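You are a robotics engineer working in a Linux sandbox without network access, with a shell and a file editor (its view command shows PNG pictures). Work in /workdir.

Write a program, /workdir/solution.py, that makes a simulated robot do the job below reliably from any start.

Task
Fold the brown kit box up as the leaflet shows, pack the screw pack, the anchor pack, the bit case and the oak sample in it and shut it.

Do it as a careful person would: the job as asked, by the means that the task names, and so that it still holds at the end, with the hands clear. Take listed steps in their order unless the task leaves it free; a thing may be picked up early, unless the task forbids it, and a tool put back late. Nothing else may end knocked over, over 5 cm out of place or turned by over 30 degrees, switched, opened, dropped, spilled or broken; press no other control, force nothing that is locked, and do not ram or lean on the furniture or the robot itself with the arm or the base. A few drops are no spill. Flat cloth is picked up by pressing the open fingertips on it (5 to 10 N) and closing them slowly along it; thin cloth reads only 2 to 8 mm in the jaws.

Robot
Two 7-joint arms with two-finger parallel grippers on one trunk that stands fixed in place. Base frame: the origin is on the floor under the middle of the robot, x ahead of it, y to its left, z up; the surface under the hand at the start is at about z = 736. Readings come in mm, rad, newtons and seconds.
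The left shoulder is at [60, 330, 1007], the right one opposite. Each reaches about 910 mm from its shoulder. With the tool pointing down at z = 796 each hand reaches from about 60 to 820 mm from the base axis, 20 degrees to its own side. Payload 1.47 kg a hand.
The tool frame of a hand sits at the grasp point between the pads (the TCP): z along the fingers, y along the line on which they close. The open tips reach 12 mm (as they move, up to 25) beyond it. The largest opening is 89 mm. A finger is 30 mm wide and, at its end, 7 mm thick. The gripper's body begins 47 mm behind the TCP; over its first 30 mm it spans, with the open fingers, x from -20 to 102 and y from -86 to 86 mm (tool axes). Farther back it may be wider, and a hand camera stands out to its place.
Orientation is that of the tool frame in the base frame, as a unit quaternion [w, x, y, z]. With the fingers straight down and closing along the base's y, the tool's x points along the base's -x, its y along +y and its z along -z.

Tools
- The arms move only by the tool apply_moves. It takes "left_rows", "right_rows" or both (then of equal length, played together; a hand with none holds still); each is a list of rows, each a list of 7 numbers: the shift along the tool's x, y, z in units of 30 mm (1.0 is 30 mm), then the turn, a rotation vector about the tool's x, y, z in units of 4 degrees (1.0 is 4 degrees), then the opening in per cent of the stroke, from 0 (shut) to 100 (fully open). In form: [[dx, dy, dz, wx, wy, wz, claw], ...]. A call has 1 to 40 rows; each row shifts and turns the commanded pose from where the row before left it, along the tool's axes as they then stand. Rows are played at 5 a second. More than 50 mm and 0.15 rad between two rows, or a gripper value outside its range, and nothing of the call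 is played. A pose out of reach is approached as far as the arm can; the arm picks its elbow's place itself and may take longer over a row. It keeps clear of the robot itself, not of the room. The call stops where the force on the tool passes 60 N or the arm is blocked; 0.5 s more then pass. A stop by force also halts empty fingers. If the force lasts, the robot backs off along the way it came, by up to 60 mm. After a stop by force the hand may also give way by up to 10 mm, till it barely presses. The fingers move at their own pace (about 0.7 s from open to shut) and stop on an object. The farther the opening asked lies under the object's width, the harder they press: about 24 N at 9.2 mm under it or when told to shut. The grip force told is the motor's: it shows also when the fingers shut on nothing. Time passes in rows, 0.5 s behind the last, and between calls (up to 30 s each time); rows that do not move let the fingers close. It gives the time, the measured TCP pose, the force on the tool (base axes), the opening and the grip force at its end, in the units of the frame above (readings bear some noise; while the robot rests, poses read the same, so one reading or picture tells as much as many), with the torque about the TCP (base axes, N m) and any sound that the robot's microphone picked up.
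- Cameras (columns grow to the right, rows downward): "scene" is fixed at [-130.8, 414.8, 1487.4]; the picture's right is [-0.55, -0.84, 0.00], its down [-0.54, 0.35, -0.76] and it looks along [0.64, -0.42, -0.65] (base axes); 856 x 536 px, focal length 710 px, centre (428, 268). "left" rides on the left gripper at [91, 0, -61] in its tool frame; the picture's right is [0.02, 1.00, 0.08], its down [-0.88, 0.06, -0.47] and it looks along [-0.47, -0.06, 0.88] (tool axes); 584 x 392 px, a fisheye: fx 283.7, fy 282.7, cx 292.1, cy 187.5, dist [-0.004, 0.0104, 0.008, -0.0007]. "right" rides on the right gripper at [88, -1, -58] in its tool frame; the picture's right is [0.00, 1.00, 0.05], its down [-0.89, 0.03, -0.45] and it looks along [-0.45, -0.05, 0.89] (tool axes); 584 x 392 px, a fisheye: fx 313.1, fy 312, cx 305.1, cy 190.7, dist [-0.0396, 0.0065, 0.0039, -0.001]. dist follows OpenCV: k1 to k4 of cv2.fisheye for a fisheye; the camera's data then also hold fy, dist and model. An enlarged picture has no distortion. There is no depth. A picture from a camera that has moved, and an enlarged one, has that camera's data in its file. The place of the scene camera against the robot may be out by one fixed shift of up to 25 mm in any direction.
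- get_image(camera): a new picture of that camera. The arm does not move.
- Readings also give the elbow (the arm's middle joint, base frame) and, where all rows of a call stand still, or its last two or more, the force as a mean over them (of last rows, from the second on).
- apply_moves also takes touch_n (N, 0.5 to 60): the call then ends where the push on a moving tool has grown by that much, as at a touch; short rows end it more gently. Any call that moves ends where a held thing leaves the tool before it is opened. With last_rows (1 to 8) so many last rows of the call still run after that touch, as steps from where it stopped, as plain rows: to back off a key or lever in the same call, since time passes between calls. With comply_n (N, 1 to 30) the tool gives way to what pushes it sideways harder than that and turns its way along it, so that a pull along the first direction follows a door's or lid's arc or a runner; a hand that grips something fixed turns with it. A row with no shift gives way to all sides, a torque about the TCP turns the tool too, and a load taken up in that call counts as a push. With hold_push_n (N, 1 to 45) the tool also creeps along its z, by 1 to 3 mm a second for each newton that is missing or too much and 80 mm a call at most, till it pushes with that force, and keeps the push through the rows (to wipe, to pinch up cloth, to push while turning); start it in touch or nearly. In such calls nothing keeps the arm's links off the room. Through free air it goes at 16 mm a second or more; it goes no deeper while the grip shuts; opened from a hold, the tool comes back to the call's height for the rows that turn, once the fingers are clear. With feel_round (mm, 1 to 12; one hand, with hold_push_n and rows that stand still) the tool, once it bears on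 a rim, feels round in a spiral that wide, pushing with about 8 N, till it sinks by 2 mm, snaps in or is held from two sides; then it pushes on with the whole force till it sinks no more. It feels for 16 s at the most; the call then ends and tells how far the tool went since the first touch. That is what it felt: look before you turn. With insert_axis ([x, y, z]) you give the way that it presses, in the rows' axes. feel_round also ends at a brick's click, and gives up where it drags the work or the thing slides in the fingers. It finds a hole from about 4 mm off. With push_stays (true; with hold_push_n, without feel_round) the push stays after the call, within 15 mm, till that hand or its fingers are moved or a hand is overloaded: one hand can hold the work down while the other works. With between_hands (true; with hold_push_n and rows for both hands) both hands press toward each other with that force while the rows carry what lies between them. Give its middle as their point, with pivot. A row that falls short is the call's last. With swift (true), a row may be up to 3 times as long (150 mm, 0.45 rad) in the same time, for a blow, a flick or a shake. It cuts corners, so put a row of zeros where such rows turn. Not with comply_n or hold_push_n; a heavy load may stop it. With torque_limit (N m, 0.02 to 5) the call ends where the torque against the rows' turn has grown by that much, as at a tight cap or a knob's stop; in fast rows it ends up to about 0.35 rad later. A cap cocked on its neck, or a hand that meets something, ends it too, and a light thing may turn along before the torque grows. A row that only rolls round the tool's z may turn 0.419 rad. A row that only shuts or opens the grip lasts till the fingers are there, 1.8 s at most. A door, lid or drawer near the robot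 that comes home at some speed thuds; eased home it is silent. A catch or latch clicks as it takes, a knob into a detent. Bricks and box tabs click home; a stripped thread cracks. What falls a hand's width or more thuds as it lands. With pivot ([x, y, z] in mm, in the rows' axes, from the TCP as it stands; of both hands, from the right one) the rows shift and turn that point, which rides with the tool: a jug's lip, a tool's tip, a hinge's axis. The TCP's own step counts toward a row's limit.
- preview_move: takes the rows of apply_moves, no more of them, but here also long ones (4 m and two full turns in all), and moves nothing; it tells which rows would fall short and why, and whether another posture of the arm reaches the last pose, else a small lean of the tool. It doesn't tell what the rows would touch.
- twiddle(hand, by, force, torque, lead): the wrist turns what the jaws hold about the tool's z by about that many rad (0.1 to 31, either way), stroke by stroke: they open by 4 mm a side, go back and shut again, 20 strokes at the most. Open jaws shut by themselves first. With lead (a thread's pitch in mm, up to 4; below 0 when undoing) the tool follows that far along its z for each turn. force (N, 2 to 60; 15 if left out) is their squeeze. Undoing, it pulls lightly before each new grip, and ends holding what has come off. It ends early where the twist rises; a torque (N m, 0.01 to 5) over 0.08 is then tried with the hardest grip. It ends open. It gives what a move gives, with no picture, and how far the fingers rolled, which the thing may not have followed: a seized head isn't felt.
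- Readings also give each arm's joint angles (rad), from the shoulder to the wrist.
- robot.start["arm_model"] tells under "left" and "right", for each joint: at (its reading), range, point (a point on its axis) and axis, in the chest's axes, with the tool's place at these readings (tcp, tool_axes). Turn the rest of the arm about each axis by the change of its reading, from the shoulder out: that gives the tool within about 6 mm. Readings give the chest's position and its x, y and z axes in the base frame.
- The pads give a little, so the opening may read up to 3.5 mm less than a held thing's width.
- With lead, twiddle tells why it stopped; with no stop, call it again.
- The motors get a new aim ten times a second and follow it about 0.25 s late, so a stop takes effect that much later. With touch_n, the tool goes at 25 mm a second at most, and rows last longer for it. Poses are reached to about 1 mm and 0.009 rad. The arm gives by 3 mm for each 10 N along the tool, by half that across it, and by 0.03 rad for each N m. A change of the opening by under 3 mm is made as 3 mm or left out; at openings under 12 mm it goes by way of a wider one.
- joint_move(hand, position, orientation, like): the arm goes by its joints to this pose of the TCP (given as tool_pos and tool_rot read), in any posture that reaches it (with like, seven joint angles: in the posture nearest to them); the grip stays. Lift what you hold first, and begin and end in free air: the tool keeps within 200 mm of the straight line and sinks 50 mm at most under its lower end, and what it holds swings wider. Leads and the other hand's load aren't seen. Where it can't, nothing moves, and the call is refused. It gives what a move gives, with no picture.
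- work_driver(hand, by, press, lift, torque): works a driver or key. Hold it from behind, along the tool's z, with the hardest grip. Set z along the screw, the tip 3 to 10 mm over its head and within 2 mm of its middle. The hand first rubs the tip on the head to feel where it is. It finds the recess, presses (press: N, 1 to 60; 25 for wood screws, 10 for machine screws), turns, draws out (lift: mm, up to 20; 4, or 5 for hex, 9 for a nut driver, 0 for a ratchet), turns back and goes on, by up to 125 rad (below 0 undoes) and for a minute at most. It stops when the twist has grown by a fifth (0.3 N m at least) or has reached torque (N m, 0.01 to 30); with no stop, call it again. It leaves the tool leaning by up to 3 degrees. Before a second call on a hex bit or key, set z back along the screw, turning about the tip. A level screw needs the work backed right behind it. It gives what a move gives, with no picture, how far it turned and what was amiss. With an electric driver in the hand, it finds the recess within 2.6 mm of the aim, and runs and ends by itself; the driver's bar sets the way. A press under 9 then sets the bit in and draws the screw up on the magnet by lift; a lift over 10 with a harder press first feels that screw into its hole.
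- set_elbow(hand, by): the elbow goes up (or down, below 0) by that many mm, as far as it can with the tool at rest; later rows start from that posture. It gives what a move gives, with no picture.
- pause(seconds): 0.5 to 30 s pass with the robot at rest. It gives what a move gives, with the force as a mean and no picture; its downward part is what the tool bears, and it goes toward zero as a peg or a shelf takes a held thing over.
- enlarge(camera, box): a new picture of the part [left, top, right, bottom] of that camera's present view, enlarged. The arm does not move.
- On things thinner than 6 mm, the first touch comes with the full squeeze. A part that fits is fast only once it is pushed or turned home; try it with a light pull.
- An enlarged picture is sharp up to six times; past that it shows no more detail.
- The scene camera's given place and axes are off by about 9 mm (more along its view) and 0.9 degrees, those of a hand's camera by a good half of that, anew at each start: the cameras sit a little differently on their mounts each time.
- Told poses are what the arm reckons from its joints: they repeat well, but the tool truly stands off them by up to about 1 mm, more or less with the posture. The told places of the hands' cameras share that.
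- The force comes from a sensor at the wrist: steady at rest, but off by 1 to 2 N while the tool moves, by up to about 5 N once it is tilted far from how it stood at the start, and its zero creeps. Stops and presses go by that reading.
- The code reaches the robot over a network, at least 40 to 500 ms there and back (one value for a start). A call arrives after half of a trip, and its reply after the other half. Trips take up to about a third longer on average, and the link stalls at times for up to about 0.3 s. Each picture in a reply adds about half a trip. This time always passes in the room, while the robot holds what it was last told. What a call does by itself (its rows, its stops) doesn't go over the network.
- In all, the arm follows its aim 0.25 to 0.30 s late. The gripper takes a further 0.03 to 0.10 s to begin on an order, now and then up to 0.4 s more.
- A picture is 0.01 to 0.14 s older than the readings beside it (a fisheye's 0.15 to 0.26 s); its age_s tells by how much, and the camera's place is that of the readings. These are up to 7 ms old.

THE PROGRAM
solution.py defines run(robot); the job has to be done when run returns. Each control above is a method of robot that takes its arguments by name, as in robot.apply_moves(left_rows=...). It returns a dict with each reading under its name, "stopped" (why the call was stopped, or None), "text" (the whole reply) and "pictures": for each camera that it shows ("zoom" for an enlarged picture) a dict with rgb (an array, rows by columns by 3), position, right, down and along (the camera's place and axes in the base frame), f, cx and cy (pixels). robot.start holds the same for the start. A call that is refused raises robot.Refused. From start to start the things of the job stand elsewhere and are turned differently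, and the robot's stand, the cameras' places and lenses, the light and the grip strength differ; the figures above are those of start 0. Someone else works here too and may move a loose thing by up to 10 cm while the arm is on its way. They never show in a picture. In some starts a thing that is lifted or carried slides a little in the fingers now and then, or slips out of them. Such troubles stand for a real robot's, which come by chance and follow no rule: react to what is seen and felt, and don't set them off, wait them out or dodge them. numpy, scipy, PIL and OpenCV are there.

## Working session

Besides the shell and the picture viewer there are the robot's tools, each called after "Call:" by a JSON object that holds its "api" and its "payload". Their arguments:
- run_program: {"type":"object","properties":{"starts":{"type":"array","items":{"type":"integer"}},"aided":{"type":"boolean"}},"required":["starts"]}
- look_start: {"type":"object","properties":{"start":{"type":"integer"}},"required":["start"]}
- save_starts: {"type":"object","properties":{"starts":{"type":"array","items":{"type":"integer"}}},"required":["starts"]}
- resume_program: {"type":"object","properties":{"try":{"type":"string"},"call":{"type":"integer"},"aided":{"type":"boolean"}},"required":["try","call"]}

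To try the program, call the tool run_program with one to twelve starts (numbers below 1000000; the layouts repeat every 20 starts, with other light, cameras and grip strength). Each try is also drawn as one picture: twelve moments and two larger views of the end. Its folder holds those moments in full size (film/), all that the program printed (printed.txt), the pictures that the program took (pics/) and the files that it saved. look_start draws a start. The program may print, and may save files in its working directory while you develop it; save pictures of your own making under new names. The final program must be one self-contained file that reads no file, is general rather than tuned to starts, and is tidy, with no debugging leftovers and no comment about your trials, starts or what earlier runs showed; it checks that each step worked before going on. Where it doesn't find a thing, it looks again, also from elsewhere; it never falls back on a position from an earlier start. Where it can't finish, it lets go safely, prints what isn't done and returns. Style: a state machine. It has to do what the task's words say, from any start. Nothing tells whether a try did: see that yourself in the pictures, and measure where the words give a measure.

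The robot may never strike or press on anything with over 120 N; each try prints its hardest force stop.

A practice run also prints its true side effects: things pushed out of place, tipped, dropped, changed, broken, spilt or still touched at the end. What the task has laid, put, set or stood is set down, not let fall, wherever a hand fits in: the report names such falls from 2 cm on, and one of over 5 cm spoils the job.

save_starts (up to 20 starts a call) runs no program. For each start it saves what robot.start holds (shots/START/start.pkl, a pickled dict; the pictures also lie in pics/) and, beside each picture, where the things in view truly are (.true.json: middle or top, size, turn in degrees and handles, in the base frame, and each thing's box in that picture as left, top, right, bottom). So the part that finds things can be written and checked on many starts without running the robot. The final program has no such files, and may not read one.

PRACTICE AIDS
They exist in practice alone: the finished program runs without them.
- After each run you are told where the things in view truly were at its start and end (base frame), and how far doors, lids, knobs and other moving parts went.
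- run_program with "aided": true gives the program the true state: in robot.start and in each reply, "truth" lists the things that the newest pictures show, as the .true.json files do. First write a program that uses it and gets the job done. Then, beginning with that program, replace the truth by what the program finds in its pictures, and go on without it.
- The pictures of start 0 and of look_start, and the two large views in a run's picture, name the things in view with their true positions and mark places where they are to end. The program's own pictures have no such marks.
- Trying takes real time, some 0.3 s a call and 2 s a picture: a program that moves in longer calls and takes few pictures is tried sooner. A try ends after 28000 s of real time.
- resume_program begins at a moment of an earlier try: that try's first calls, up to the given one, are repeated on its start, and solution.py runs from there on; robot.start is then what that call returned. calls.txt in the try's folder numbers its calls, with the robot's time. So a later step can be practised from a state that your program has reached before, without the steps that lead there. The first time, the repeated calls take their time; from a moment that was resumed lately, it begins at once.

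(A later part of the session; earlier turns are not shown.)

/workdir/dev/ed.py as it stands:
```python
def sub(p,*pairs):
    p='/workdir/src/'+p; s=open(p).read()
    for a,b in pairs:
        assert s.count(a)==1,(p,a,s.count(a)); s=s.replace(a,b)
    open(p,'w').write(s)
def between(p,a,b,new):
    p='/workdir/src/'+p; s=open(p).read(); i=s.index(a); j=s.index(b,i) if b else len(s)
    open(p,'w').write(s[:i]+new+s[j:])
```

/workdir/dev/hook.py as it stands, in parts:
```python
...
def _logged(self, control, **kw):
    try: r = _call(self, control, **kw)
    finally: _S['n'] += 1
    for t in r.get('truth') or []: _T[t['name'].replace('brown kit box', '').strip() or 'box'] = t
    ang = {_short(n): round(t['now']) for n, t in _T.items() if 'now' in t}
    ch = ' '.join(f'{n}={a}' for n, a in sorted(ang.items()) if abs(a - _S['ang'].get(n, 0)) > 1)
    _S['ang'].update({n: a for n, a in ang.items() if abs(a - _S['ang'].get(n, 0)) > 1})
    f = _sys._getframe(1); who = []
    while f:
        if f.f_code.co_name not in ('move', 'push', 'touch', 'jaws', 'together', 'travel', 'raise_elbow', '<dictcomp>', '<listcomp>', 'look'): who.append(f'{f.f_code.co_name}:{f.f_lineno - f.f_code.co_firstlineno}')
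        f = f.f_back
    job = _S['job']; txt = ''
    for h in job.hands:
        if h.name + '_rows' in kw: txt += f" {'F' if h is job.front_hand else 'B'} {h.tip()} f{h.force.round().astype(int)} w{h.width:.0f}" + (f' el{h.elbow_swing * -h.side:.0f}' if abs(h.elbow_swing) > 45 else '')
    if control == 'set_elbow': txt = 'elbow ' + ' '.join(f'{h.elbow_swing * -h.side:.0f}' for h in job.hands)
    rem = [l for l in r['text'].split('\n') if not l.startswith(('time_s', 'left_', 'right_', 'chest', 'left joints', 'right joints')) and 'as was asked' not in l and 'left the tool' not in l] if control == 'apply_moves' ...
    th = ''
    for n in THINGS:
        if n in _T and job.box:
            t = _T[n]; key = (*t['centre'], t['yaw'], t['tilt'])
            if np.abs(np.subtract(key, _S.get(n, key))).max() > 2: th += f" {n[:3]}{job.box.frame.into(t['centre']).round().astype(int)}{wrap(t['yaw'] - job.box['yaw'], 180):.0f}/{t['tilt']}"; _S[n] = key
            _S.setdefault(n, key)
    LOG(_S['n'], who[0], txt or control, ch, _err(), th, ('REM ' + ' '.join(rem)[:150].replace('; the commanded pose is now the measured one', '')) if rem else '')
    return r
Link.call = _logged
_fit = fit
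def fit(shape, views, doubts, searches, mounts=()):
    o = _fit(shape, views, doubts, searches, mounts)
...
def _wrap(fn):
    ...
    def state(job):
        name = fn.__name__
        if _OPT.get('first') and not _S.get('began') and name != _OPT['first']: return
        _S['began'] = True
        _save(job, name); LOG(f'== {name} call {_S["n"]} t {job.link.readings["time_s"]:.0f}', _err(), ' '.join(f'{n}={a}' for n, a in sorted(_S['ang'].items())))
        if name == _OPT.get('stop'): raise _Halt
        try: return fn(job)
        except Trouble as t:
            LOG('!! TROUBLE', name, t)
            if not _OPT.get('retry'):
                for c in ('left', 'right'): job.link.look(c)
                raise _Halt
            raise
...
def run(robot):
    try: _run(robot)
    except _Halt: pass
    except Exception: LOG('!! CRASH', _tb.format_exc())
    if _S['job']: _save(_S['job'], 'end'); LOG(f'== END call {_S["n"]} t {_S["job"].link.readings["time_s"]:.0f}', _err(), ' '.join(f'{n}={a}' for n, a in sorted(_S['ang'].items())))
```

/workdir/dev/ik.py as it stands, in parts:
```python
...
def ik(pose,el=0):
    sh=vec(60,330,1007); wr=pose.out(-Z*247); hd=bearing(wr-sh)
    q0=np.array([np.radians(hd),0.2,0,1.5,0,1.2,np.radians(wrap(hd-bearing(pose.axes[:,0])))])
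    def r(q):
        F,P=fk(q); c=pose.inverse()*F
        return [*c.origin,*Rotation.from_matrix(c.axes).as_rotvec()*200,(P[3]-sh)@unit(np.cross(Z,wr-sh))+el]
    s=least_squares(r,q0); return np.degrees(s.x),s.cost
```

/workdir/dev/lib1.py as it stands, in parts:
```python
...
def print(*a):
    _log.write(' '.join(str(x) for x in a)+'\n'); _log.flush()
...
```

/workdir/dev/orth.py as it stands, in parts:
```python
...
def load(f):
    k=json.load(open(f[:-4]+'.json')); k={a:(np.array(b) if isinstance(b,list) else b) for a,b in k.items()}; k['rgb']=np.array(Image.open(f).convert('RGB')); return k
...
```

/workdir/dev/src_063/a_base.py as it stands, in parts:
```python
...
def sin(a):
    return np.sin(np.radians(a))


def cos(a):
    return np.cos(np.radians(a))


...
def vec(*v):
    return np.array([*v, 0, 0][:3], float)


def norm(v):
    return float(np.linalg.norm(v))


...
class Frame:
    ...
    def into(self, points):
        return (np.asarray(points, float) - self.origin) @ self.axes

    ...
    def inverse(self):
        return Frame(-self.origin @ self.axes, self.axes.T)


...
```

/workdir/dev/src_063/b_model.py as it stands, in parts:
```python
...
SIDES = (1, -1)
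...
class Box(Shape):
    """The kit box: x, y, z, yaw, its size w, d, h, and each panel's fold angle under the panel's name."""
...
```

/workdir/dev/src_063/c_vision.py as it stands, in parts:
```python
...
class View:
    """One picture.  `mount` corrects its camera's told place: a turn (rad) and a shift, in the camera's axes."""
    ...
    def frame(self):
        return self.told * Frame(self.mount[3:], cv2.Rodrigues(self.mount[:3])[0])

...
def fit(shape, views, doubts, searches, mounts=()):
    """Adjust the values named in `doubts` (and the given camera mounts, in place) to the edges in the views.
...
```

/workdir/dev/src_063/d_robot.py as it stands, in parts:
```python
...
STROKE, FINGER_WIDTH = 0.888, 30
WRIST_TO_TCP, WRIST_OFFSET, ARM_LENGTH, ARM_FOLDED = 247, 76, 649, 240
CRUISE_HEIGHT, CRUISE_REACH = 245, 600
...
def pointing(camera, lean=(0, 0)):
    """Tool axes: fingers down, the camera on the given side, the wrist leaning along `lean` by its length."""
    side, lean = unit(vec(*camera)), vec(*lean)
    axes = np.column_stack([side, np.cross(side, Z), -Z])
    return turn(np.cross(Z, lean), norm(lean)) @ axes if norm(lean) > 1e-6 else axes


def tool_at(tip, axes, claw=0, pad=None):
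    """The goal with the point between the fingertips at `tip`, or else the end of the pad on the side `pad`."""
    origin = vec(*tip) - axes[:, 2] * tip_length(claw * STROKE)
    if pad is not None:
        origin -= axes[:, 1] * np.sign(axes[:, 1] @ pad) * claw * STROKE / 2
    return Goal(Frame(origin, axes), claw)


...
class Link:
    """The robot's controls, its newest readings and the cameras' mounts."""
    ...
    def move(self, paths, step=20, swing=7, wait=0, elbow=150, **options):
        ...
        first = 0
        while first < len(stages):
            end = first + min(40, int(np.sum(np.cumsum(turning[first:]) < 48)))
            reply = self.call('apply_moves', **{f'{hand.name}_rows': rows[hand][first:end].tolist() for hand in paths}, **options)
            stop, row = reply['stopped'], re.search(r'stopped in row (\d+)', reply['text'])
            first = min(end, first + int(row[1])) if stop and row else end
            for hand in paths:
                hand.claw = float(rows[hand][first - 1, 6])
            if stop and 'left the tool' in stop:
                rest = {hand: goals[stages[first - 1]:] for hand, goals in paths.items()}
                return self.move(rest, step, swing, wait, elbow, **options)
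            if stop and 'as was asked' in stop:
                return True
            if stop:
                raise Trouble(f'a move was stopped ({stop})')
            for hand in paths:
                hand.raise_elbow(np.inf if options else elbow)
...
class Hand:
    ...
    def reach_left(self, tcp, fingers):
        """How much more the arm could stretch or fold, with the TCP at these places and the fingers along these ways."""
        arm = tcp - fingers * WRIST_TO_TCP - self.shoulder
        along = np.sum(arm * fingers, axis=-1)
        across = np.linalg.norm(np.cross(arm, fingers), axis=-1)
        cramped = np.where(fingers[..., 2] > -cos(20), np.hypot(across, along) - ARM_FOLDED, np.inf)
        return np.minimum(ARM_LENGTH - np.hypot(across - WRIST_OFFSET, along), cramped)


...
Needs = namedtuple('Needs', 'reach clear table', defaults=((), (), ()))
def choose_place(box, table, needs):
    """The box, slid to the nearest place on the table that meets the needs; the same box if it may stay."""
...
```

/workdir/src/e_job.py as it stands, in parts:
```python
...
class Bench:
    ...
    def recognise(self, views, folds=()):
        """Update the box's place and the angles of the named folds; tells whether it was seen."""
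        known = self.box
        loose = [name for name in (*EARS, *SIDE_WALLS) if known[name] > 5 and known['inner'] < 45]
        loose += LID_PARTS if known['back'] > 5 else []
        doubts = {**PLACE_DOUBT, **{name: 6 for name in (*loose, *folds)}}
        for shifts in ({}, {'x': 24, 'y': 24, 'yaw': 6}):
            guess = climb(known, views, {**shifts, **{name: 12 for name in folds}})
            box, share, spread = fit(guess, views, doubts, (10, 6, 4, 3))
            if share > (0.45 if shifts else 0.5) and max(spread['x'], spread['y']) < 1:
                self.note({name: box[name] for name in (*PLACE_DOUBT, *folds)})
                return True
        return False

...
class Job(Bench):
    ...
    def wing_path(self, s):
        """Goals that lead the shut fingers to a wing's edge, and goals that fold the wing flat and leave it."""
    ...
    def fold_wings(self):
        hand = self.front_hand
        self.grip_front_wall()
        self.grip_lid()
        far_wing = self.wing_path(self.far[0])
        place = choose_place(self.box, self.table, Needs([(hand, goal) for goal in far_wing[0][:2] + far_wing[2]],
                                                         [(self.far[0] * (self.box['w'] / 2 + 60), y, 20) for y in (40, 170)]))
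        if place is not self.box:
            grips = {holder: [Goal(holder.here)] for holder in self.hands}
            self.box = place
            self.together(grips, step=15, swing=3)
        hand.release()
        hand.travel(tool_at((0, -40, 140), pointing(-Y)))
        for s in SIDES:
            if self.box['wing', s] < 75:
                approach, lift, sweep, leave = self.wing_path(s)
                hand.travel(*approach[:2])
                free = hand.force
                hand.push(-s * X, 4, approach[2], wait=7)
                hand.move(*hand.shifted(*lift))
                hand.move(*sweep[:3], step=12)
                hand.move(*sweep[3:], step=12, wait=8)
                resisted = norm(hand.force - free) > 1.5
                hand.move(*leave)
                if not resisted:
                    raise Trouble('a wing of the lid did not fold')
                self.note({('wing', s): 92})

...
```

```bash
cd /workdir; dev/s . '^!!|^== END|Error|File |seen' 200 | head -70
```

```text
# runs/063_start210
 seen oak 70x44 c0.8 e[-2 -1]-1; scr 75x48 c0.9 e[1 1]-1; bit 106x28 c0.9 e[1 -1]-1; anc 65x40 c0.8 e[2 3]-1
 seen scr 73x48 c0.9 e[0 0]-1; anc 62x40 c0.7 e[0 3]0
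 seen scr 73x48 c0.9 e[0 0]-1; anc 62x39 c0.9 e[1 4]-1
 seen anc 62x42 c0.8 e[2 0]0
 seen anc 62x42 c0.8 e[3 0]0
 seen bit 108x27 c0.9 e[0 0]-1
 seen bit 108x27 c0.9 e[-1 0]-1
 seen 
 seen bit 113x27 c0.7 e[7 -1]0
 seen bit 106x27 c0.9 e[1 0]0
 seen bit 105x27 c0.9 e[1 0]0
 seen oak 72x43 c0.9 e[1 -2]0
 seen oak 68x43 c0.8 e[-1 -2]1
== END call 388 t 721 E[-1 -1 1]-1 bw=86 fw=90 iw=90 lbe=90 lf=86 lfe=90 lid=94 llw=90 ls=88 rbe=90 rfe=90 rlw=87 rs=90 wt=89
# runs/063_start211
 seen oak 70x44 c0.9 e[0 0]0; scr 80x51 c0.9 e[-1 0]0; bit 104x27 c0.9 e[2 -1]-1; anc 64x42 c0.7 e[-1 0]0
 seen scr 80x52 c0.9 e[-1 1]0
 seen scr 80x52 c0.9 e[-1 1]0
 seen anc 62x42 c0.8 e[1 0]0; oak 68x43 c0.5 e[2 -1]-1
 seen anc 62x42 c0.7 e[0 1]1
 seen bit 103x27 c0.7 e[1 0]-1
 seen bit 103x27 c0.8 e[2 0]-1
 seen oak 68x44 c0.8 e[0 0]0
 seen oak 68x44 c0.8 e[0 0]0
== END call 364 t 648 E[1 -1 0]0 bw=86 fw=90 iw=89 lbe=90 lf=85 lfe=91 lid=95 llw=89 ls=89 rbe=89 rfe=89 rlw=93 rs=90 wt=90
# runs/063_start216
 seen oak 70x44 c0.9 e[-1 -2]-1; bit 116x28 c0.9 e[1 1]-1; scr 76x49 c0.9 e[-1 0]-1; anc 62x42 c0.9 e[0 -1]-1
!! TROUBLE fold_front_ears the left hand fell 42 mm short
!! TROUBLE fold_front_ears the left hand fell 45 mm short
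!! TROUBLE fold_front_ears the left hand fell 46 mm short
== END call 136 t 292 E[-1 -1 1]-0 lbe=89 lfe=-2 ls=72 rbe=89 rs=74
# runs/063_start218
 seen anc 69x46 c0.8 e[1 0]0; scr 77x51 c0.9 e[-1 -1]-1; oak 69x45 c0.6 e[-1 -2]1; bit 106x27 c0.6 e[0 1]1
!! TROUBLE fold_near_side the right hand fell 22 mm short
!! TROUBLE roll_front_wall the box was not seen as expected
!! TROUBLE roll_front_wall the box was not seen as expected
!! TROUBLE roll_front_wall the box was not seen as expected
== END call 213 t 431 E[-4 -4 0]0 fw=44 iw=0 lbe=90 lfe=77 ls=73 rbe=89 rfe=77 rs=77 wt=46
# runs/063_start219
 seen oak 70x44 c0.8 e[1 -2]0; scr 77x51 c0.9 e[1 -2]1; bit 119x28 c0.8 e[2 -1]0; anc 64x42 c0.8 e[0 2]1
 seen oak 69x44 c0.7 e[1 -1]0; scr 77x50 c0.9 e[0 0]0
 seen scr 76x50 c0.9 e[0 0]1; oak 70x44 c0.5 e[3 0]-2
 seen anc 63x43 c0.9 e[0 0]0
 seen anc 64x43 c0.9 e[0 0]1
 seen bit 119x29 c0.9 e[2 1]0
 seen bit 114x29 c0.9 e[0 1]0
 seen oak 72x44 c0.9 e[-1 0]-1
 seen oak 68x43 c0.9 e[0 0]0
== END call 397 t 789 E[0 -1 0]0 bw=87 fw=90 iw=90 lbe=89 lf=86 lfe=90 lid=95 llw=93 ls=89 rbe=90 rfe=89 rlw=93 rs=90 wt=91
# runs/063_start220
 seen oak 69x42 c0.9 e[0 1]0; scr 76x49 c0.8 e[0 -2]-1; bit 108x28 c0.8 e[-1 -2]-1; anc 70x44 c0.7 e[1 0]-1
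!! TROUBLE fold_far_side the box was not seen as expected
!! TROUBLE fold_far_side the box was not seen as expected
!! TROUBLE fold_far_side the box was not seen as expected
== END call 94 t 170 E[-4 -5 -1]1 ls=78
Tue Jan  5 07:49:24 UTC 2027
```

```bash
cd /workdir && grep -B14 -m1 '^!!' runs/063_start216/log.txt | cut -c1-260; echo; grep -B16 -m1 '^!!' runs/063_start218/log.txt | cut -c1-200; echo;  grep -B12 -m1 '^!!' runs/063_start220/log.txt | cut -c1-200; grep -h 'fit share' runs/063_start220/log.txt | cut -c1-100 | head; grep -h 'fit share' runs/063_start218/log.txt | cut -c1-25 | tr '\n' ' '
```

```text
== fold_front_ears call 90 t 210 E[1 0 1]0 lbe=89 lfe=-2 ls=72 rbe=89 rs=74
91 let_go:2 F [1.4 -39.9 42.2] f[0 -1 0] w70 E[1 0 1]0 
92 let_go:2 F [0. -124.8 149.4] f[0 0 0] w0 E[1 0 1]0 
93 hold:10 B [0.4 44.3 84.6] f[0 0 0] w44 E[1 0 1]0 
94 hold:11 B [-0.3 44.2 19.6] f[0 0 0] w44 el-54 E[1 0 1]0 
95 hold:12 B [-0.4 44.6 11.3] f[0 0 1] w44 el-59 E[1 0 1]0 
96 hold:14 B [-1.2 44.2 10.5] f[6 8 37] w47 el-61 E[0 -1 1]0 
97 locate:2 get_image E[0 -1 1]0 
98 locate:4 F [-0.2 -125.9 150.1] f[0 0 0] w0 E[0 -1 1]0 
99 locate:5 get_image E[0 -1 1]0 
 fit share 0.67 sp 0.24 at [380.1 109.9 180.1] e++=90 e-+=87 s+=72 s-=74
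100 fold_ears:18 F [147.3 -94.3 56.5] f[0 0 0] w0 el-234 E[0 -1 1]-0 REM left hand out of reach, approached as far as the arm can: row 6 (row 6: joint 2, 4 at its end (1 is at the shoulder); short by 11.0 mm and 0.0 rad)
101 fold_ears:18 elbow -235 -62 E[0 -1 1]-0 
102 fold_ears:18 elbow -235 -63 E[0 -1 1]-0 
!! TROUBLE fold_front_ears the left hand fell 42 mm short

41 pry:4 F [-115.9 -30.2 11.7] f[-1 0 0] w89 E[0 0 0]0 
42 pry:7 F [-116.8 -30.3 4. ] f[0 0 1] w89 E[0 0 0]0 
43 pry:9 F [-107.1 -31.4 7.2] f[-12 1 0] w89 ls=4 E[0 -1 0]0 
44 pry:13 F [-93.8 -31.9 36.5] f[-7 -1 2] w89 ls=44 E[1 -1 0]0 
45 pry:15 F [-110.5 -28.8 6.3] f[0 0 0] w89 ls=19 E[0 -1 0]0 
46 fold_side:10 F [-103.3 -28.5 8.6] f[-6 1 1] w89 ls=23 E[0 -1 0]0 
47 fold_side:12 F [-82.4 -28.9 36.5] f[-3 1 -2] w89 ls=64 E[0 -2 0]0 
48 fold_side:17 F [-39.5 -29.4 37.2] f[-4 0 1] w89 ls=127 E[0 -2 0]0 
49 fold_side:18 F [-36.7 -29.6 34.9] f[-1 0 4] w89 ls=134 E[0 -2 0]0 
50 fold_side:20 F [-93.3 -31.1 80.3] f[-1 0 0] w89 ls=78 E[0 -2 0]0 
51 locate:2 get_image E[-1 -2 0]0 
52 locate:4 F [-0.3 -124.9 150.2] f[0 1 0] w0 E[-1 -2 0]0 
53 locate:5 get_image E[-1 -2 0]0 
 fit share 0.67 sp 0.18 at [539.6 84.6 180.3] s-=82
== fold_near_side call 53 t 118 E[1 1 0]-0 ls=78
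54 let_go:2 B [2.3 129.3 128.4] f[0 0 0] w0 E[2 2 0]-0 
!! TROUBLE fold_near_side the right hand fell 22 mm short

58 locate:4 F [-0.3 -125.1 149.7] f[0 0 0] w0 E[-1 -3 -1]1 
59 locate:5 get_image E[-1 -3 -1]1 
 fit share 0.32 sp 0.32 at [449.9 48.7 180.7] s-=80
 fit share 0.32 sp 0.32 at [449.9 48.7 180.7] s-=80
60 locate:4 F [69.6 -125.5 199.9] f[0 0 0] w0 E[-1 -3 -1]1 
61 locate:5 get_image E[-1 -3 -1]1 
 fit share 0.40 sp 0.23 at [449.9 49. 180.7] s-=80
 fit share 0.40 sp 0.23 at [449.9 49. 180.7] s-=80
62 locate:4 F [-40.2 -124.5 170. ] f[0 0 0] w0 E[-1 -3 -1]1 
63 locate:5 get_image E[-1 -3 -1]1 
 fit share 0.43 sp 0.20 at [449.9 48.9 180.7] s-=80
 fit share 0.43 sp 0.20 at [449.9 48.9 180.7] s-=80
!! TROUBLE fold_far_side the box was not seen as expected
 fit share 0.81 sp 0.82 at [477.3 31.4 140.7] z=735 w=211 d=157 h=53
 fit share 0.81 sp 0.25 at [476.9 31.4 140.7] z=737 w=212 d=158 h=54
 fit share 0.81 sp 0.18 at [477.1 31.4 140.7] z=737 w=212 d=157 h=54
 fit share 0.69 sp 0.14 at [448.1 45.7 180. ] 
 fit share 0.37 sp 0.19 at [449.2 46.9 180. ] 
 fit share 0.37 sp 0.19 at [449.2 46.9 180. ] 
 fit share 0.43 sp 0.14 at [449.1 47. 180. ] 
 fit share 0.43 sp 0.14 at [449.1 47. 180. ] 
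 fit share 0.46 sp 0.12 at [449.4 47. 180. ] 
 fit share 0.46 sp 0.12 at [449.4 47. 180. ] 
 fit share 0.83 sp 0.60 a  fit share 0.82 sp 0.23 a  fit share 0.82 sp 0.15 a  fit share 0.92 sp 0.13 a  fit share 0.78 sp 0.15 a  fit share 0.67 sp 0.18 a  fit share 0.95 sp 0.15 a  fit share 0.65 sp 0.17 a  fit share 0.78 sp 0.26 a  fit share 0.84 sp 0.20 a  fit share 0.35 sp 0.43 a  fit share 0.35 sp 0.43 a  fit share 0.43 sp 0.39 a  fit share 0.43 sp 0.39 a  fit share 0.48 sp 0.32 a  fit share 0.48 sp 0.32 a  fit share 0.43 sp 0.45 a  fit share 0.43 sp 0.45 a  fit share 0.50 sp 0.30 a  fit share 0.50 sp 0.30 a  fit share 0.65 sp 0.25 a  fit share 0.65 sp 0.20 a  fit share 0.46 sp 0.36 a  fit share 0.46 sp 0.36 a  fit share 0.42 sp 0.68 a  fit share 0.43 sp 0.67 a  fit share 0.40 sp 0.60 a  fit share 0.41 sp 0.59 a  fit share 0.41 sp 0.65 a  fit share 0.39 sp 0.62 a  fit share 0.41 sp 0.66 a  fit share 0.41 sp 0.66 a  fit share 0.38 sp 0.73 a  fit share 0.39 sp 0.63 a  fit share 0.41 sp 0.63 a  fit share 0.42 sp 0.67 a  fit share 0.43 sp 0.62 a  fit share 0.43 sp 0.62 a  fit share 0.42 sp 0.56 a  fit share 0.42 sp 0.53 a  fit share 0.42 sp 0.66 a  fit share 0.42 sp 0.68 a 
```

```bash
cd /workdir && cat dev/ov.py; ls runs/063_start218/fit* | tr '\n' ' ' | sed 's#runs/063_start218/##g'; python3 dev/ov.py 063_start220 059 && cp dev/v.png /tmp/a.png; grep -n 'fit share 0.35' -B3 runs/063_start218/log.txt | head -5;  grep -n 'fit share 0.46' -B3 runs/063_start218/log.txt | head -5
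```

```text
exec(open('/workdir/dev/t1.py').read().split("if __name__")[0])
f=glob.glob(f'/workdir/runs/{sys.argv[1]}*/fit{sys.argv[2]}.pkl')[0]
g,o,doubts,V,T=pickle.load(open(f,'rb')); V=[View(*v) for v in V]
ims=[cv2.resize(draw(v,Box(o)),None,fx=.6,fy=.6,interpolation=cv2.INTER_AREA) for v in V][:4]
if len(ims)%2 and len(ims)>1: ims+=[0*ims[0]]
im=np.vstack([np.hstack(ims[i:i+2]) for i in range(0,len(ims),2)])
cv2.imwrite('/workdir/dev/v.png',im[...,::-1])
fit013.pkl fit017.pkl fit020.pkl fit032.pkl fit039.pkl fit053.pkl fit068.pkl fit075.pkl fit089.pkl fit103.pkl fit110.pkl fit112.pkl fit114.pkl fit123.pkl fit125.pkl fit134.pkl fit143.pkl fit166.pkl fit175.pkl fit177.pkl fit179.pkl fit190.pkl fit192.pkl fit194.pkl fit205.pkl fit207.pkl fit209.pkl 125-108 locate:2 get_image E[1 0 0]0 
126-109 locate:4 B [-0.1 124.5 149.8] f[0 0 0] w0 E[0 0 0]0 
127-110 locate:5 get_image E[0 0 0]0 
128: fit share 0.35 sp 0.43 at [486.7 71.6 179.7] s+=75 s-=82
129: fit share 0.35 sp 0.43 at [486.7 71.6 179.7] s+=75 s-=82
195-164 locate:4 F [0.6 -111.6 129. ] f[0 0 0] w14 E[-2 0 0]-0 
196-165 locate:4 F [-0.5 -125.7 150.4] f[-1 0 0] w0 E[-2 0 0]1 
197-166 locate:5 get_image E[-2 0 0]1 
198: fit share 0.46 sp 0.36 at [494.1 76.2 180.7] e++=94 e-+=97 e+-=82 e--=83 s+=76 s-=73 front=48 top=47
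199: fit share 0.46 sp 0.36 at [494.1 76.2 180.7] e++=94 e-+=97 e+-=82 e--=83 s+=76 s-=73 front=48 top=47
```

View /workdir/dev/v.png

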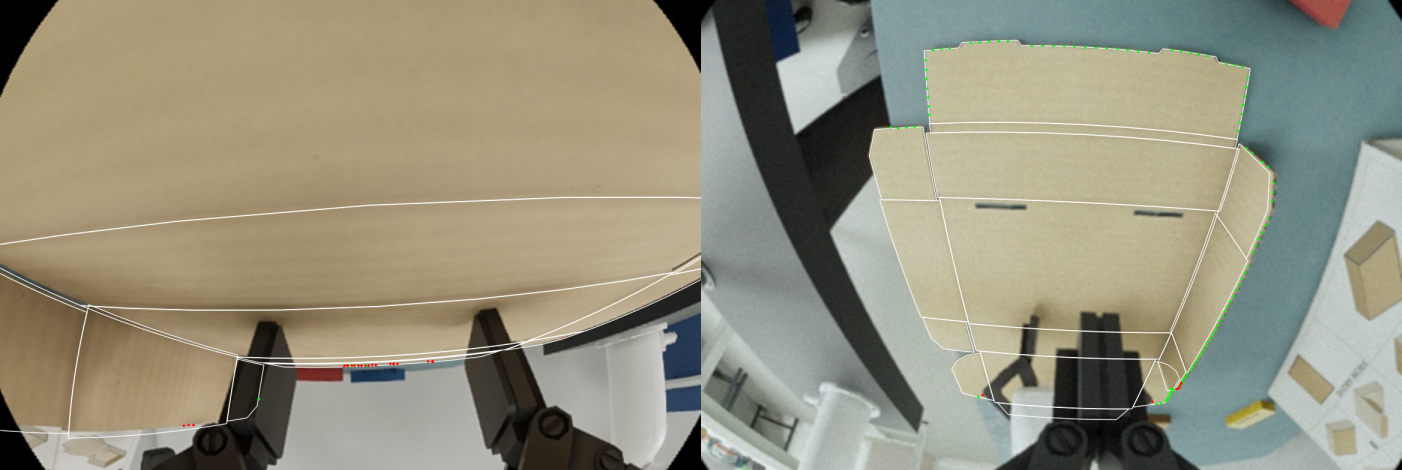

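```bash
cd /workdir && python3 dev/ov.py 063_start218 110 && cp dev/v.png /tmp/a.png && python3 dev/ov.py 063_start218 175 && python3 -c "
import cv2,numpy as np
cv2.imwrite('dev/v.png',cv2.resize(np.vstack([cv2.imread('/tmp/a.png'),cv2.imread('dev/v.png')]),None,fx=.85,fy=.85,interpolation=cv2.INTER_AREA))"
```

```text
(no output)
```

View /workdir/dev/v.png

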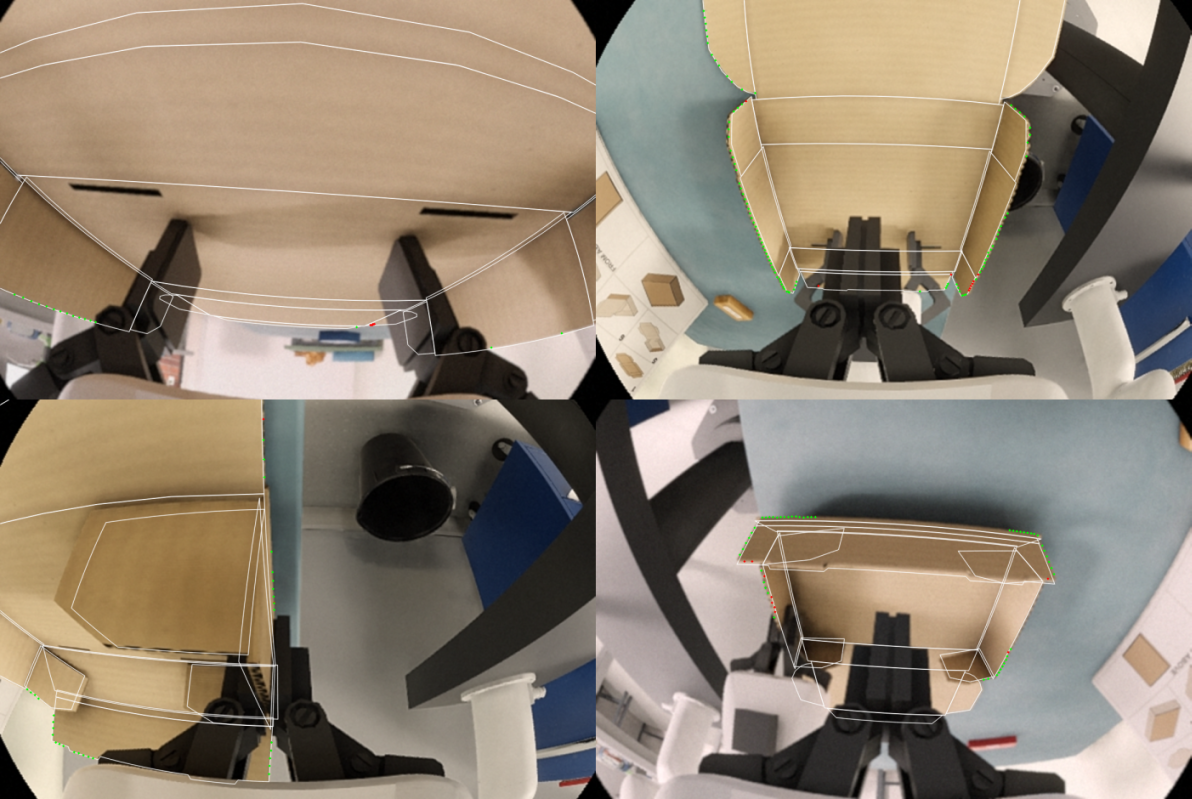

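```bash
cd /workdir && cat > dev/t10.py <<'E'
import sys,glob,pickle,os
from multiprocessing import Pool
src=''.join(open(f).read() for f in sorted(glob.glob('/workdir/src/[abc]_*.py')))
for a in sys.argv[2:]:
    o,n=a.split('=>'); assert o in src,o; src=src.replace(o,n)
exec(src); cv2.setNumThreads(0); np.set_printoptions(precision=2,suppress=True,linewidth=200)
def one(f):
    g,o,doubts,V,T=pickle.load(open(f,'rb'))
    if 'w' in doubts or len(V)>2 or 'box' not in T: return None
    V=[View(*v) for v in V]; b=T['box']; out=[]
    if 'low' not in sys.argv[1]: V=[v for v in V if v.told.origin[2]-o['z']>120] or V[-1:]
    rng=np.random.default_rng(int(f[-7:-4]))
    for off in (0,25):
        a=rng.uniform(0,360); guess=Box({**g,'x':g['x']+off*cos(a),'y':g['y']+off*sin(a)})
        box,share,sp=fit(guess,V,doubts,(10,6,4,3))
        e=box.frame.into([*b['centre'][:2],0])[:2]
        out+=[share,max(sp['x'],sp['y']),norm(e)]
    return f[19:],out,len(V),(g.get('front',0)>5)+(g.get('inner',0)>5)+(g.get('back',0)>5)+(g.get('flap',0)>80)
F=sorted(glob.glob('/workdir/runs/063*/fit*.pkl')+glob.glob('/workdir/runs/062*[12378]/fit*.pkl')+glob.glob('/workdir/runs/06[4-9]*/fit*.pkl'))
R=[r for r in Pool(2).map(one,F) if r]
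pickle.dump(R,open('/tmp/t10.pkl','wb'))
for st in range(5):
    a=np.array([r[1] for r in R if r[3]==st]); bad=a[a[:,5]>6]
    print('stage',st,len(a),'share',np.percentile(a[:,0],(0,5,25,50)),'sp',np.percentile(a[:,1],(50,95,100)),'err',np.percentile(a[:,2],(50,90,100)),'| wrong',len(bad),'share(sp<1)',np.sort(bad[bad[:,4]<1][:,3])[-4:])
E
export OMP_NUM_THREADS=1; time python3 dev/t10.py low; python3 dev/t10.py hi; python3 dev/t10.py hi "best] > 0.7)=>best] > 0.5)" "best] > 0.35)=>best] > 0.25)"; python3 dev/t10.py low "best] > 0.7)=>best] > 0.5)" "best] > 0.35)=>best] > 0.25)"
```

```text
stage 0 133 share [0.3  0.41 0.66 0.79] sp [0.22 0.44 0.57] err [0.85 1.46 2.56] | wrong 16 share(sp<1) [0.1  0.12 0.15 0.28]
stage 1 33 share [0.32 0.4  0.46 0.54] sp [0.8  1.35 1.65] err [1.8  2.66 3.01] | wrong 8 share(sp<1) []
stage 2 11 share [0.58 0.59 0.62 0.65] sp [0.18 0.2  0.21] err [0.62 1.29 1.47] | wrong 0 share(sp<1) []
stage 3 50 share [0.5  0.54 0.59 0.62] sp [0.2  0.25 0.26] err [1.25 2.34 3.06] | wrong 6 share(sp<1) [0.26]
stage 4 7 share [0.5  0.52 0.57 0.58] sp [0.19 0.25 0.26] err [1.32 1.56 1.57] | wrong 0 share(sp<1) []
stage 0 133 share [0.51 0.66 0.77 0.84] sp [0.22 0.44 0.55] err [0.83 1.44 2.39] | wrong 13 share(sp<1) [0.07 0.1  0.12 0.15]
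stage 1 33 share [0.41 0.43 0.46 0.54] sp [0.86 1.4  1.65] err [2.09 3.24 4.51] | wrong 9 share(sp<1) []
stage 2 11 share [0.58 0.59 0.62 0.65] sp [0.18 0.2  0.21] err [0.62 1.29 1.47] | wrong 0 share(sp<1) []
stage 3 50 share [0.5  0.54 0.59 0.62] sp [0.2  0.25 0.26] err [1.25 2.34 3.06] | wrong 6 share(sp<1) [0.26]
stage 4 7 share [0.5  0.52 0.57 0.58] sp [0.19 0.25 0.26] err [1.32 1.56 1.57] | wrong 0 share(sp<1) []
stage 0 133 share [0.52 0.74 0.83 0.87] sp [0.22 0.43 0.49] err [0.84 1.47 2.44] | wrong 12 share(sp<1) []
stage 1 33 share [0.58 0.67 0.71 0.76] sp [0.86 1.26 1.35] err [1.55 2.74 3.4 ] | wrong 8 share(sp<1) [0.21]
stage 2 11 share [0.64 0.64 0.65 0.68] sp [0.18 0.2  0.21] err [0.65 1.26 1.42] | wrong 0 share(sp<1) []
stage 3 50 share [0.51 0.57 0.61 0.63] sp [0.2  0.26 0.26] err [1.14 2.32 2.98] | wrong 6 share(sp<1) []
stage 4 7 share [0.58 0.58 0.6  0.62] sp [0.19 0.25 0.26] err [1.33 1.76 2.05] | wrong 0 share(sp<1) []
stage 0 133 share [0.46 0.59 0.75 0.85] sp [0.21 0.43 0.53] err [0.87 1.48 2.83] | wrong 12 share(sp<1) []
stage 1 33 share [0.58 0.61 0.67 0.74] sp [0.77 1.21 1.27] err [1.16 2.1  2.87] | wrong 5 share(sp<1) [0.21]
stage 2 11 share [0.64 0.64 0.65 0.68] sp [0.18 0.2  0.21] err [0.65 1.26 1.42] | wrong 0 share(sp<1) []
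stage 3 50 share [0.51 0.57 0.61 0.63] sp [0.2  0.26 0.26] err [1.14 2.32 2.98] | wrong 6 share(sp<1) []
stage 4 7 share [0.58 0.58 0.6  0.62] sp [0.19 0.25 0.26] err [1.33 1.76 2.05] | wrong 0 share(sp<1) []
real	0m25.952s
user	0m48.135s
sys	0m1.006s
```

```bash
cd /workdir && cat > /tmp/e.py <<'E'
exec(open('dev/ed.py').read())
sub('c_vision.py',("best] > 0.7)","best] > 0.5)"),("best] > 0.35)","best] > 0.25)"))
sub('e_job.py',("share > (0.45 if shifts else 0.5) and","share > 0.38 and"))
E
python3 /tmp/e.py; sed -n 53,57p runs/063_start218/calls.txt | cut -c1-400; grep -A6 '^54 let_go' runs/063_start218/log.txt; grep -h let_go runs/06[23]*/log.txt | awk '{print $3,$6}' | sed 's/\..*//' | sort | uniq -c | sort -k1,1nr | head -20; cat dev/ik.py
```

```text
53 118.1 s get_image
54 122.9 s apply_moves
55 124.7 s apply_moves
56 125.7 s apply_moves
57 130.0 s apply_moves
54 let_go:2 B [2.3 129.3 128.4] f[0 0 0] w0 E[2 2 0]-0 
!! TROUBLE fold_near_side the right hand fell 22 mm short
55 withdraw:10 F [0.3 -121.6 149.1] f[-1 0 0] w0 E[2 2 0]-0 
56 withdraw:10 B [2.8 129. 129.5] f[0 0 0] w0 E[2 2 0]-0 
== fold_near_side call 56 t 126 E[2 2 0]-0 ls=78
57 drag:14 F [0.5 -128.4 117.1] f[0 0 0] w45 B [1.6 196.5 107.2] f[0 0 0] w45 E[2 2 0]-0 
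58 drag:14 F [-0.1 -135.7 94.7] f[0 0 0] w88 B [0. 265.5 94.5] f[0 0 0] w88 E[2 2 0]-0 
     29 B 150
     16 B 149
      9 F 149
      8 F 150
      4 B 20
      3 B 13
      3 B 22
      3 B 27
      3 B 30
      3 B 39
      2 B 24
      2 B 29
      2 B 41
      2 B 69
      2 F 23
      2 F 29
      2 F 38
      1 B 128
      1 B 17
      1 B 19
import pickle,glob
for f in sorted(glob.glob('/workdir/src/[abcde]_*.py')): exec(open(f).read())
from scipy.optimize import least_squares
np.set_printoptions(precision=0,suppress=True,linewidth=200)
ST=pickle.load(open('/workdir/shots/0/start.pkl','rb')); AM=ST['arm_model']['left']
J=[{k:AM[k][i] for k in ('at','range','point','axis')} for i in range(7)]
def fk(q):
    F=Frame((0,0,1007.1)); P=[]
    for j,a in zip(J,q):
        P.append(F.out(j['point'])); F=F*about(np.array(j['point'],float),j['axis'],np.degrees(a-j['at']))
    return F*Frame(AM['tcp'],np.array(AM['tool_axes'],float).T),P
def ik(pose,el=0):
    sh=vec(60,330,1007); wr=pose.out(-Z*247); hd=bearing(wr-sh)
    q0=np.array([np.radians(hd),0.2,0,1.5,0,1.2,np.radians(wrap(hd-bearing(pose.axes[:,0])))])
    def r(q):
        F,P=fk(q); c=pose.inverse()*F
        return [*c.origin,*Rotation.from_matrix(c.axes).as_rotvec()*200,(P[3]-sh)@unit(np.cross(Z,wr-sh))+el]
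    s=least_squares(r,q0); return np.degrees(s.x),s.cost
```

```bash
cd /workdir && cat > /tmp/k.py <<'E'
exec(open('dev/ik.py').read())
print(np.degrees([j['range'] for j in J]).T)
for z in (770,830,900):
  for x,y in ((233,216),(260,216),(290,216),(320,216),(350,216)):
    p=tool_at((x,y,z),pointing((0,1),(-8,10))).frame; q,c=ik(p)
    arm=p.origin-p.axes[:,2]*247-vec(60,330,1007); al=arm@p.axes[:,2]; ac=norm(np.cross(arm,p.axes[:,2]))
    print(z,x,q,round(c),'ac',round(ac),'al',round(al),'d',round(np.hypot(ac,al)))
E
python3 /tmp/k.py; grep -E '^==|fit share' runs/063_start216/log.txt | cut -c1-70 | head -20; for d in runs/06[023]*; do echo -n "${d: -3}:"; grep -A30 '== fold_front_ears' $d/log.txt | grep -m1 'fit share' | grep -o '\[.*\]' | tr '\n' ' '; done
```

```text
[[-175. -116. -175.   -3. -175.  -95. -175.]
 [ 175.  118.  175.  181.  175.  178.  175.]]
770 233 [  29.  -57.    9.  192.   21.   34. -252.] 0 ac 154 al 3 d 154
770 260 [  25.  -41.    8.  187.   24.   23. -260.] 0 ac 178 al 7 d 178
770 290 [  23.  -29.    6.  181.   27.   18. -266.] 0 ac 205 al 11 d 206
770 320 [  21.  -21.    4.  175.   27.   16. -271.] 0 ac 233 al 15 d 234
770 350 [  20.  -14.    2.  170.   27.   15. -273.] 0 ac 262 al 20 d 263
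830 233 [  27.  -76.    2.  187.    9.   57. -246.] 0 ac 166 al -55 d 175
830 260 [  23.  -61.    3.  183.   11.   47. -252.] 0 ac 190 al -51 d 196
830 290 [  20.  -48.    3.  178.   13.   39. -257.] 0 ac 217 al -47 d 222
830 320 [  18.  -38.    3.  173.   15.   35. -261.] 0 ac 245 al -43 d 248
830 350 [  16.  -29.    2.  168.   16.   32. -264.] 0 ac 273 al -39 d 275
900 233 [  26.  -77.    1.  176.    6.   70. -245.] 0 ac 180 al -123 d 218
900 260 [  23.  -67.    1.  173.    8.   63. -250.] 0 ac 204 al -120 d 236
900 290 [  20.  -57.    1.  170.    9.   57. -254.] 0 ac 230 al -115 d 258
900 320 [  17.  -48.    1.  166.   10.   52. -257.] 0 ac 258 al -111 d 281
900 350 [  15.  -39.    1.  161.   11.   48. -260.] 0 ac 286 al -107 d 305
== survey call 0 t 0 
 fit share 0.88 sp 1.05 at [413.5 149.3 174.2] z=751 w=222 d=153 h=53
 fit share 0.89 sp 0.26 at [413.9 149.1 174.2] z=750 w=221 d=153 h=52
 fit share 0.89 sp 0.21 at [414. 149.1 174.2] z=749 w=221 d=153 h=52
== fold_far_side call 20 t 39 E[0 0 1]-0 
 fit share 0.53 sp 0.15 at [414.5 149.4 174.3] 
 fit share 0.53 sp 0.20 at [415. 152.8 175.1] s-=80
== fold_near_side call 41 t 99 E[0 0 1]-0 lbe=-2 lfe=-2 ls=78
 fit share 0.61 sp 0.32 at [419.5 154. 174.8] s+=78 s-=81
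== fold_back_ears call 57 t 136 E[1 0 1]0 lbe=-2 lfe=-2 ls=78 rs=77
 fit share 0.83 sp 0.17 at [378.6 109.4 180. ] s+=78 s-=81
 fit share 0.42 sp 0.35 at [378.8 108.8 180. ] s+=78 s-=81
 fit share 0.42 sp 0.35 at [378.8 108.8 180. ] s+=78 s-=81
 fit share 0.52 sp 0.31 at [378.7 108.9 180. ] s+=80 s-=81
 fit share 0.47 sp 0.29 at [379.5 108.7 180. ] e++=91 e-+=97 s+=74 s-=
 fit share 0.47 sp 0.29 at [379.5 108.7 180. ] e++=91 e-+=97 s+=74 s-=
== fold_front_ears call 90 t 210 E[1 0 1]0 lbe=89 lfe=-2 ls=72 rbe=89 
 fit share 0.67 sp 0.24 at [380.1 109.9 180.1] e++=90 e-+=87 s+=72 s-=
== fold_front_ears call 106 t 240 E[-1 -1 1]-0 lbe=89 lfe=-2 ls=72 rbe
 fit share 0.66 sp 0.24 at [381.3 111.7 180.2] e++=89 e-+=88 s+=72 s-=
203:[523.2 83.2 180.1] 204:[531.2 -76.9 -0.2] 209:[534.2 52.9 180.3] 212:[476.1 58.3 180. ] 215:[508.5 118.4 180.2] 217:[467.8 189. 179.4] 201:[537.1 37.2 179.8] 202:[507.8 157.3 174.4] 205:[498.4 -84.2 -0.1] 206:[473. 93.4 180. ] 207:[439.1 35.7 180.1] 208:[521.7 48.1 180.3] 210:[538.4 33.2 179.9] 211:[428. 64.7 179.7] 212:[486.3 43. 180.8] 213:[543.2 62.3 178.8] 214:[496.7 125. 180.9] 217:[408.4 27.5 183.1] 210:[476. 60.9 180.1] 211:[408.4 64.3 180.4] 216:[380.1 109.9 180.1] 218:[488.9 73.1 180. ] 219:[440.3 179. 180.2] 220:
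```

```bash
cd /workdir && cat > /tmp/e.py <<'E'
exec(open('dev/ed.py').read())
sub('d_robot.py',("247, 76, 649, 240","247, 76, 649, 180"),
("cramped = np.where(fingers[..., 2] > -cos(20), np.hypot(across, along) - ARM_FOLDED, np.inf)","cramped = np.hypot(across, along) - ARM_FOLDED - 60 * (fingers[..., 2] > -cos(28))"),
("if stop and 'left the tool' in stop:","if 'left the tool' in reply['text']:"))
sub('e_job.py',('''        far_wing = self.wing_path(self.far[0])
        place = choose_place(self.box, self.table, Needs([(hand, goal) for goal in far_wing[0][:2] + far_wing[2]],
                                                         [(self.far[0] * (self.box['w'] / 2 + 60), y, 20) for y in (40, 170)]))
''','''        reach = [(hand, goal) for approach, _, sweep, _ in map(self.wing_path, SIDES) for goal in approach[:2] + sweep]
        clear = [(self.far[0] * (self.box['w'] / 2 + 60), y, 20) for y in (40, 170)]
        place = choose_place(self.box, self.table, Needs(reach, clear))
'''))
s=open('dev/hook.py').read()
s=s.replace("_fit = fit\n",'''_move = Link.move; _S['poses'] = []
def _moved(self, paths, *a, **k):
    job = _S['job']
    if job.box: _S['poses'] += [(_S['state'], h is job.front_hand, g.origin, g.axes) for h, gs in paths.items() for g in [job.box.frame.inverse() * g.frame for g in gs if g.frame]]
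    return _move(self, paths, *a, **k)
Link.move = _moved
_fit = fit
''').replace("'travel', 'raise_elbow'","'travel', '_moved', 'raise_elbow'").replace("_S['began'] = True","_S['began'] = True; _S['state'] = name").replace("    if _S['job']: _save","    _pickle.dump(_S['poses'], open('poses.pkl', 'wb'))\n    if _S['job']: _save")
open('dev/hook.py','w').write(s)
E
python3 /tmp/e.py; grep -h "REM" runs/06[23]*/log.txt | grep -v 'heard' | sed 's/^[0-9]* //; s/ [FB] \[.*REM//; s/row [0-9]*//g; s/short by.*//' | cut -c1-150 | sort | uniq -c | sort -k1,1nr | head -20; grep -n -A12 'seen bit 108x27 c0.9 e\[-1' runs/063_start210/log.txt | cut -c1-150
```

```text
     32 cruise:11 stops so far: 1, the hardest at 60 N
     23 roll_front_wall:34 stops so far: 1, the hardest at 60 N
     13 locate:4 stops so far: 1, the hardest at 60 N
     10 release:2 stops so far: 1, the hardest at 60 N
     10 release:3 stops so far: 1, the hardest at 60 N
      5 grip_wall:3 stops so far: 1, the hardest at 60 N
      5 shut_lid:28 stops so far: 1, the hardest at 60 N
      4 look_with_both:4 stops so far: 1, the hardest at 60 N
      4 lower:11 stops so far: 1, the hardest at 60 N
      4 lower:5 stops so far: 1, the hardest at 60 N
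      4 lower:8 stops so far: 1, the hardest at 60 N
      4 pack:15 stops so far: 1, the hardest at 60 N
      4 pick:19 stops so far: 1, the hardest at 60 N
      4 pick:23 stops so far: 1, the hardest at 60 N
      4 pick:24 stops so far: 1, the hardest at 60 N
      4 pick:26 stops so far: 1, the hardest at 60 N
      4 pick:34 stops so far: 1, the hardest at 60 N
      3 fold_ears:18 left hand out of reach, approached as far as the arm can:  (: joint 2, 4 at its end (1 is at the shoulder); 
      3 grip_wall:4 stops so far: 1, the hardest at 60 N
      3 grip_wall:5 stops so far: 1, the hardest at 60 N
354: seen bit 108x27 c0.9 e[-1 0]-1
355-305 pick:22 F [-12.7 -245.6 30.2] f[0 0 1] w54 E[-2 0 1]-0 bit[-34 -330 9]62/0 
356-306 pick:23 F [-13.9 -245.9 7.7] f[-1 0 0] w54 E[-2 0 1]-0 
357-307 pick:25 F [-13.8 -246. 5.5] f[0 0 1] w0 E[-2 0 1]-0 
358-308 cruise:11 F [-12.8 -245. 148.6] f[-1 0 0] w89 E[-2 0 1]-0 
359-309 confirm:2 get_image E[-2 0 1]-0 
360- seen 
361-310 cruise:11 F [0.1 -260.5 250. ] f[0 0 0] w0 E[-2 0 1]-0 
362-311 look_with_both:4 F [-51.9 -270.8 240.7] f[-1 0 0] w0 B [-48.6 318.9 241.8] f[-1 0 0] w0 E[-2 0 1]-0 
363-312 look_with_both:4 F [-59.4 -272.1 239.3] f[-1 0 0] w0 B [-56.3 327.9 240. ] f[-1 0 1] w0 E[-2 0 1]-0 
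364-313 look_with_both:5 get_image E[-2 0 1]-0 
365-314 look_with_both:5 get_image E[-2 0 1]-0 
366- seen bit 113x27 c0.7 e[7 -1]0
```

```bash
cd /workdir && dev/b retry && rm -rf dev/src_064 && cp -r src dev/src_064
```

```text
(no output)
```

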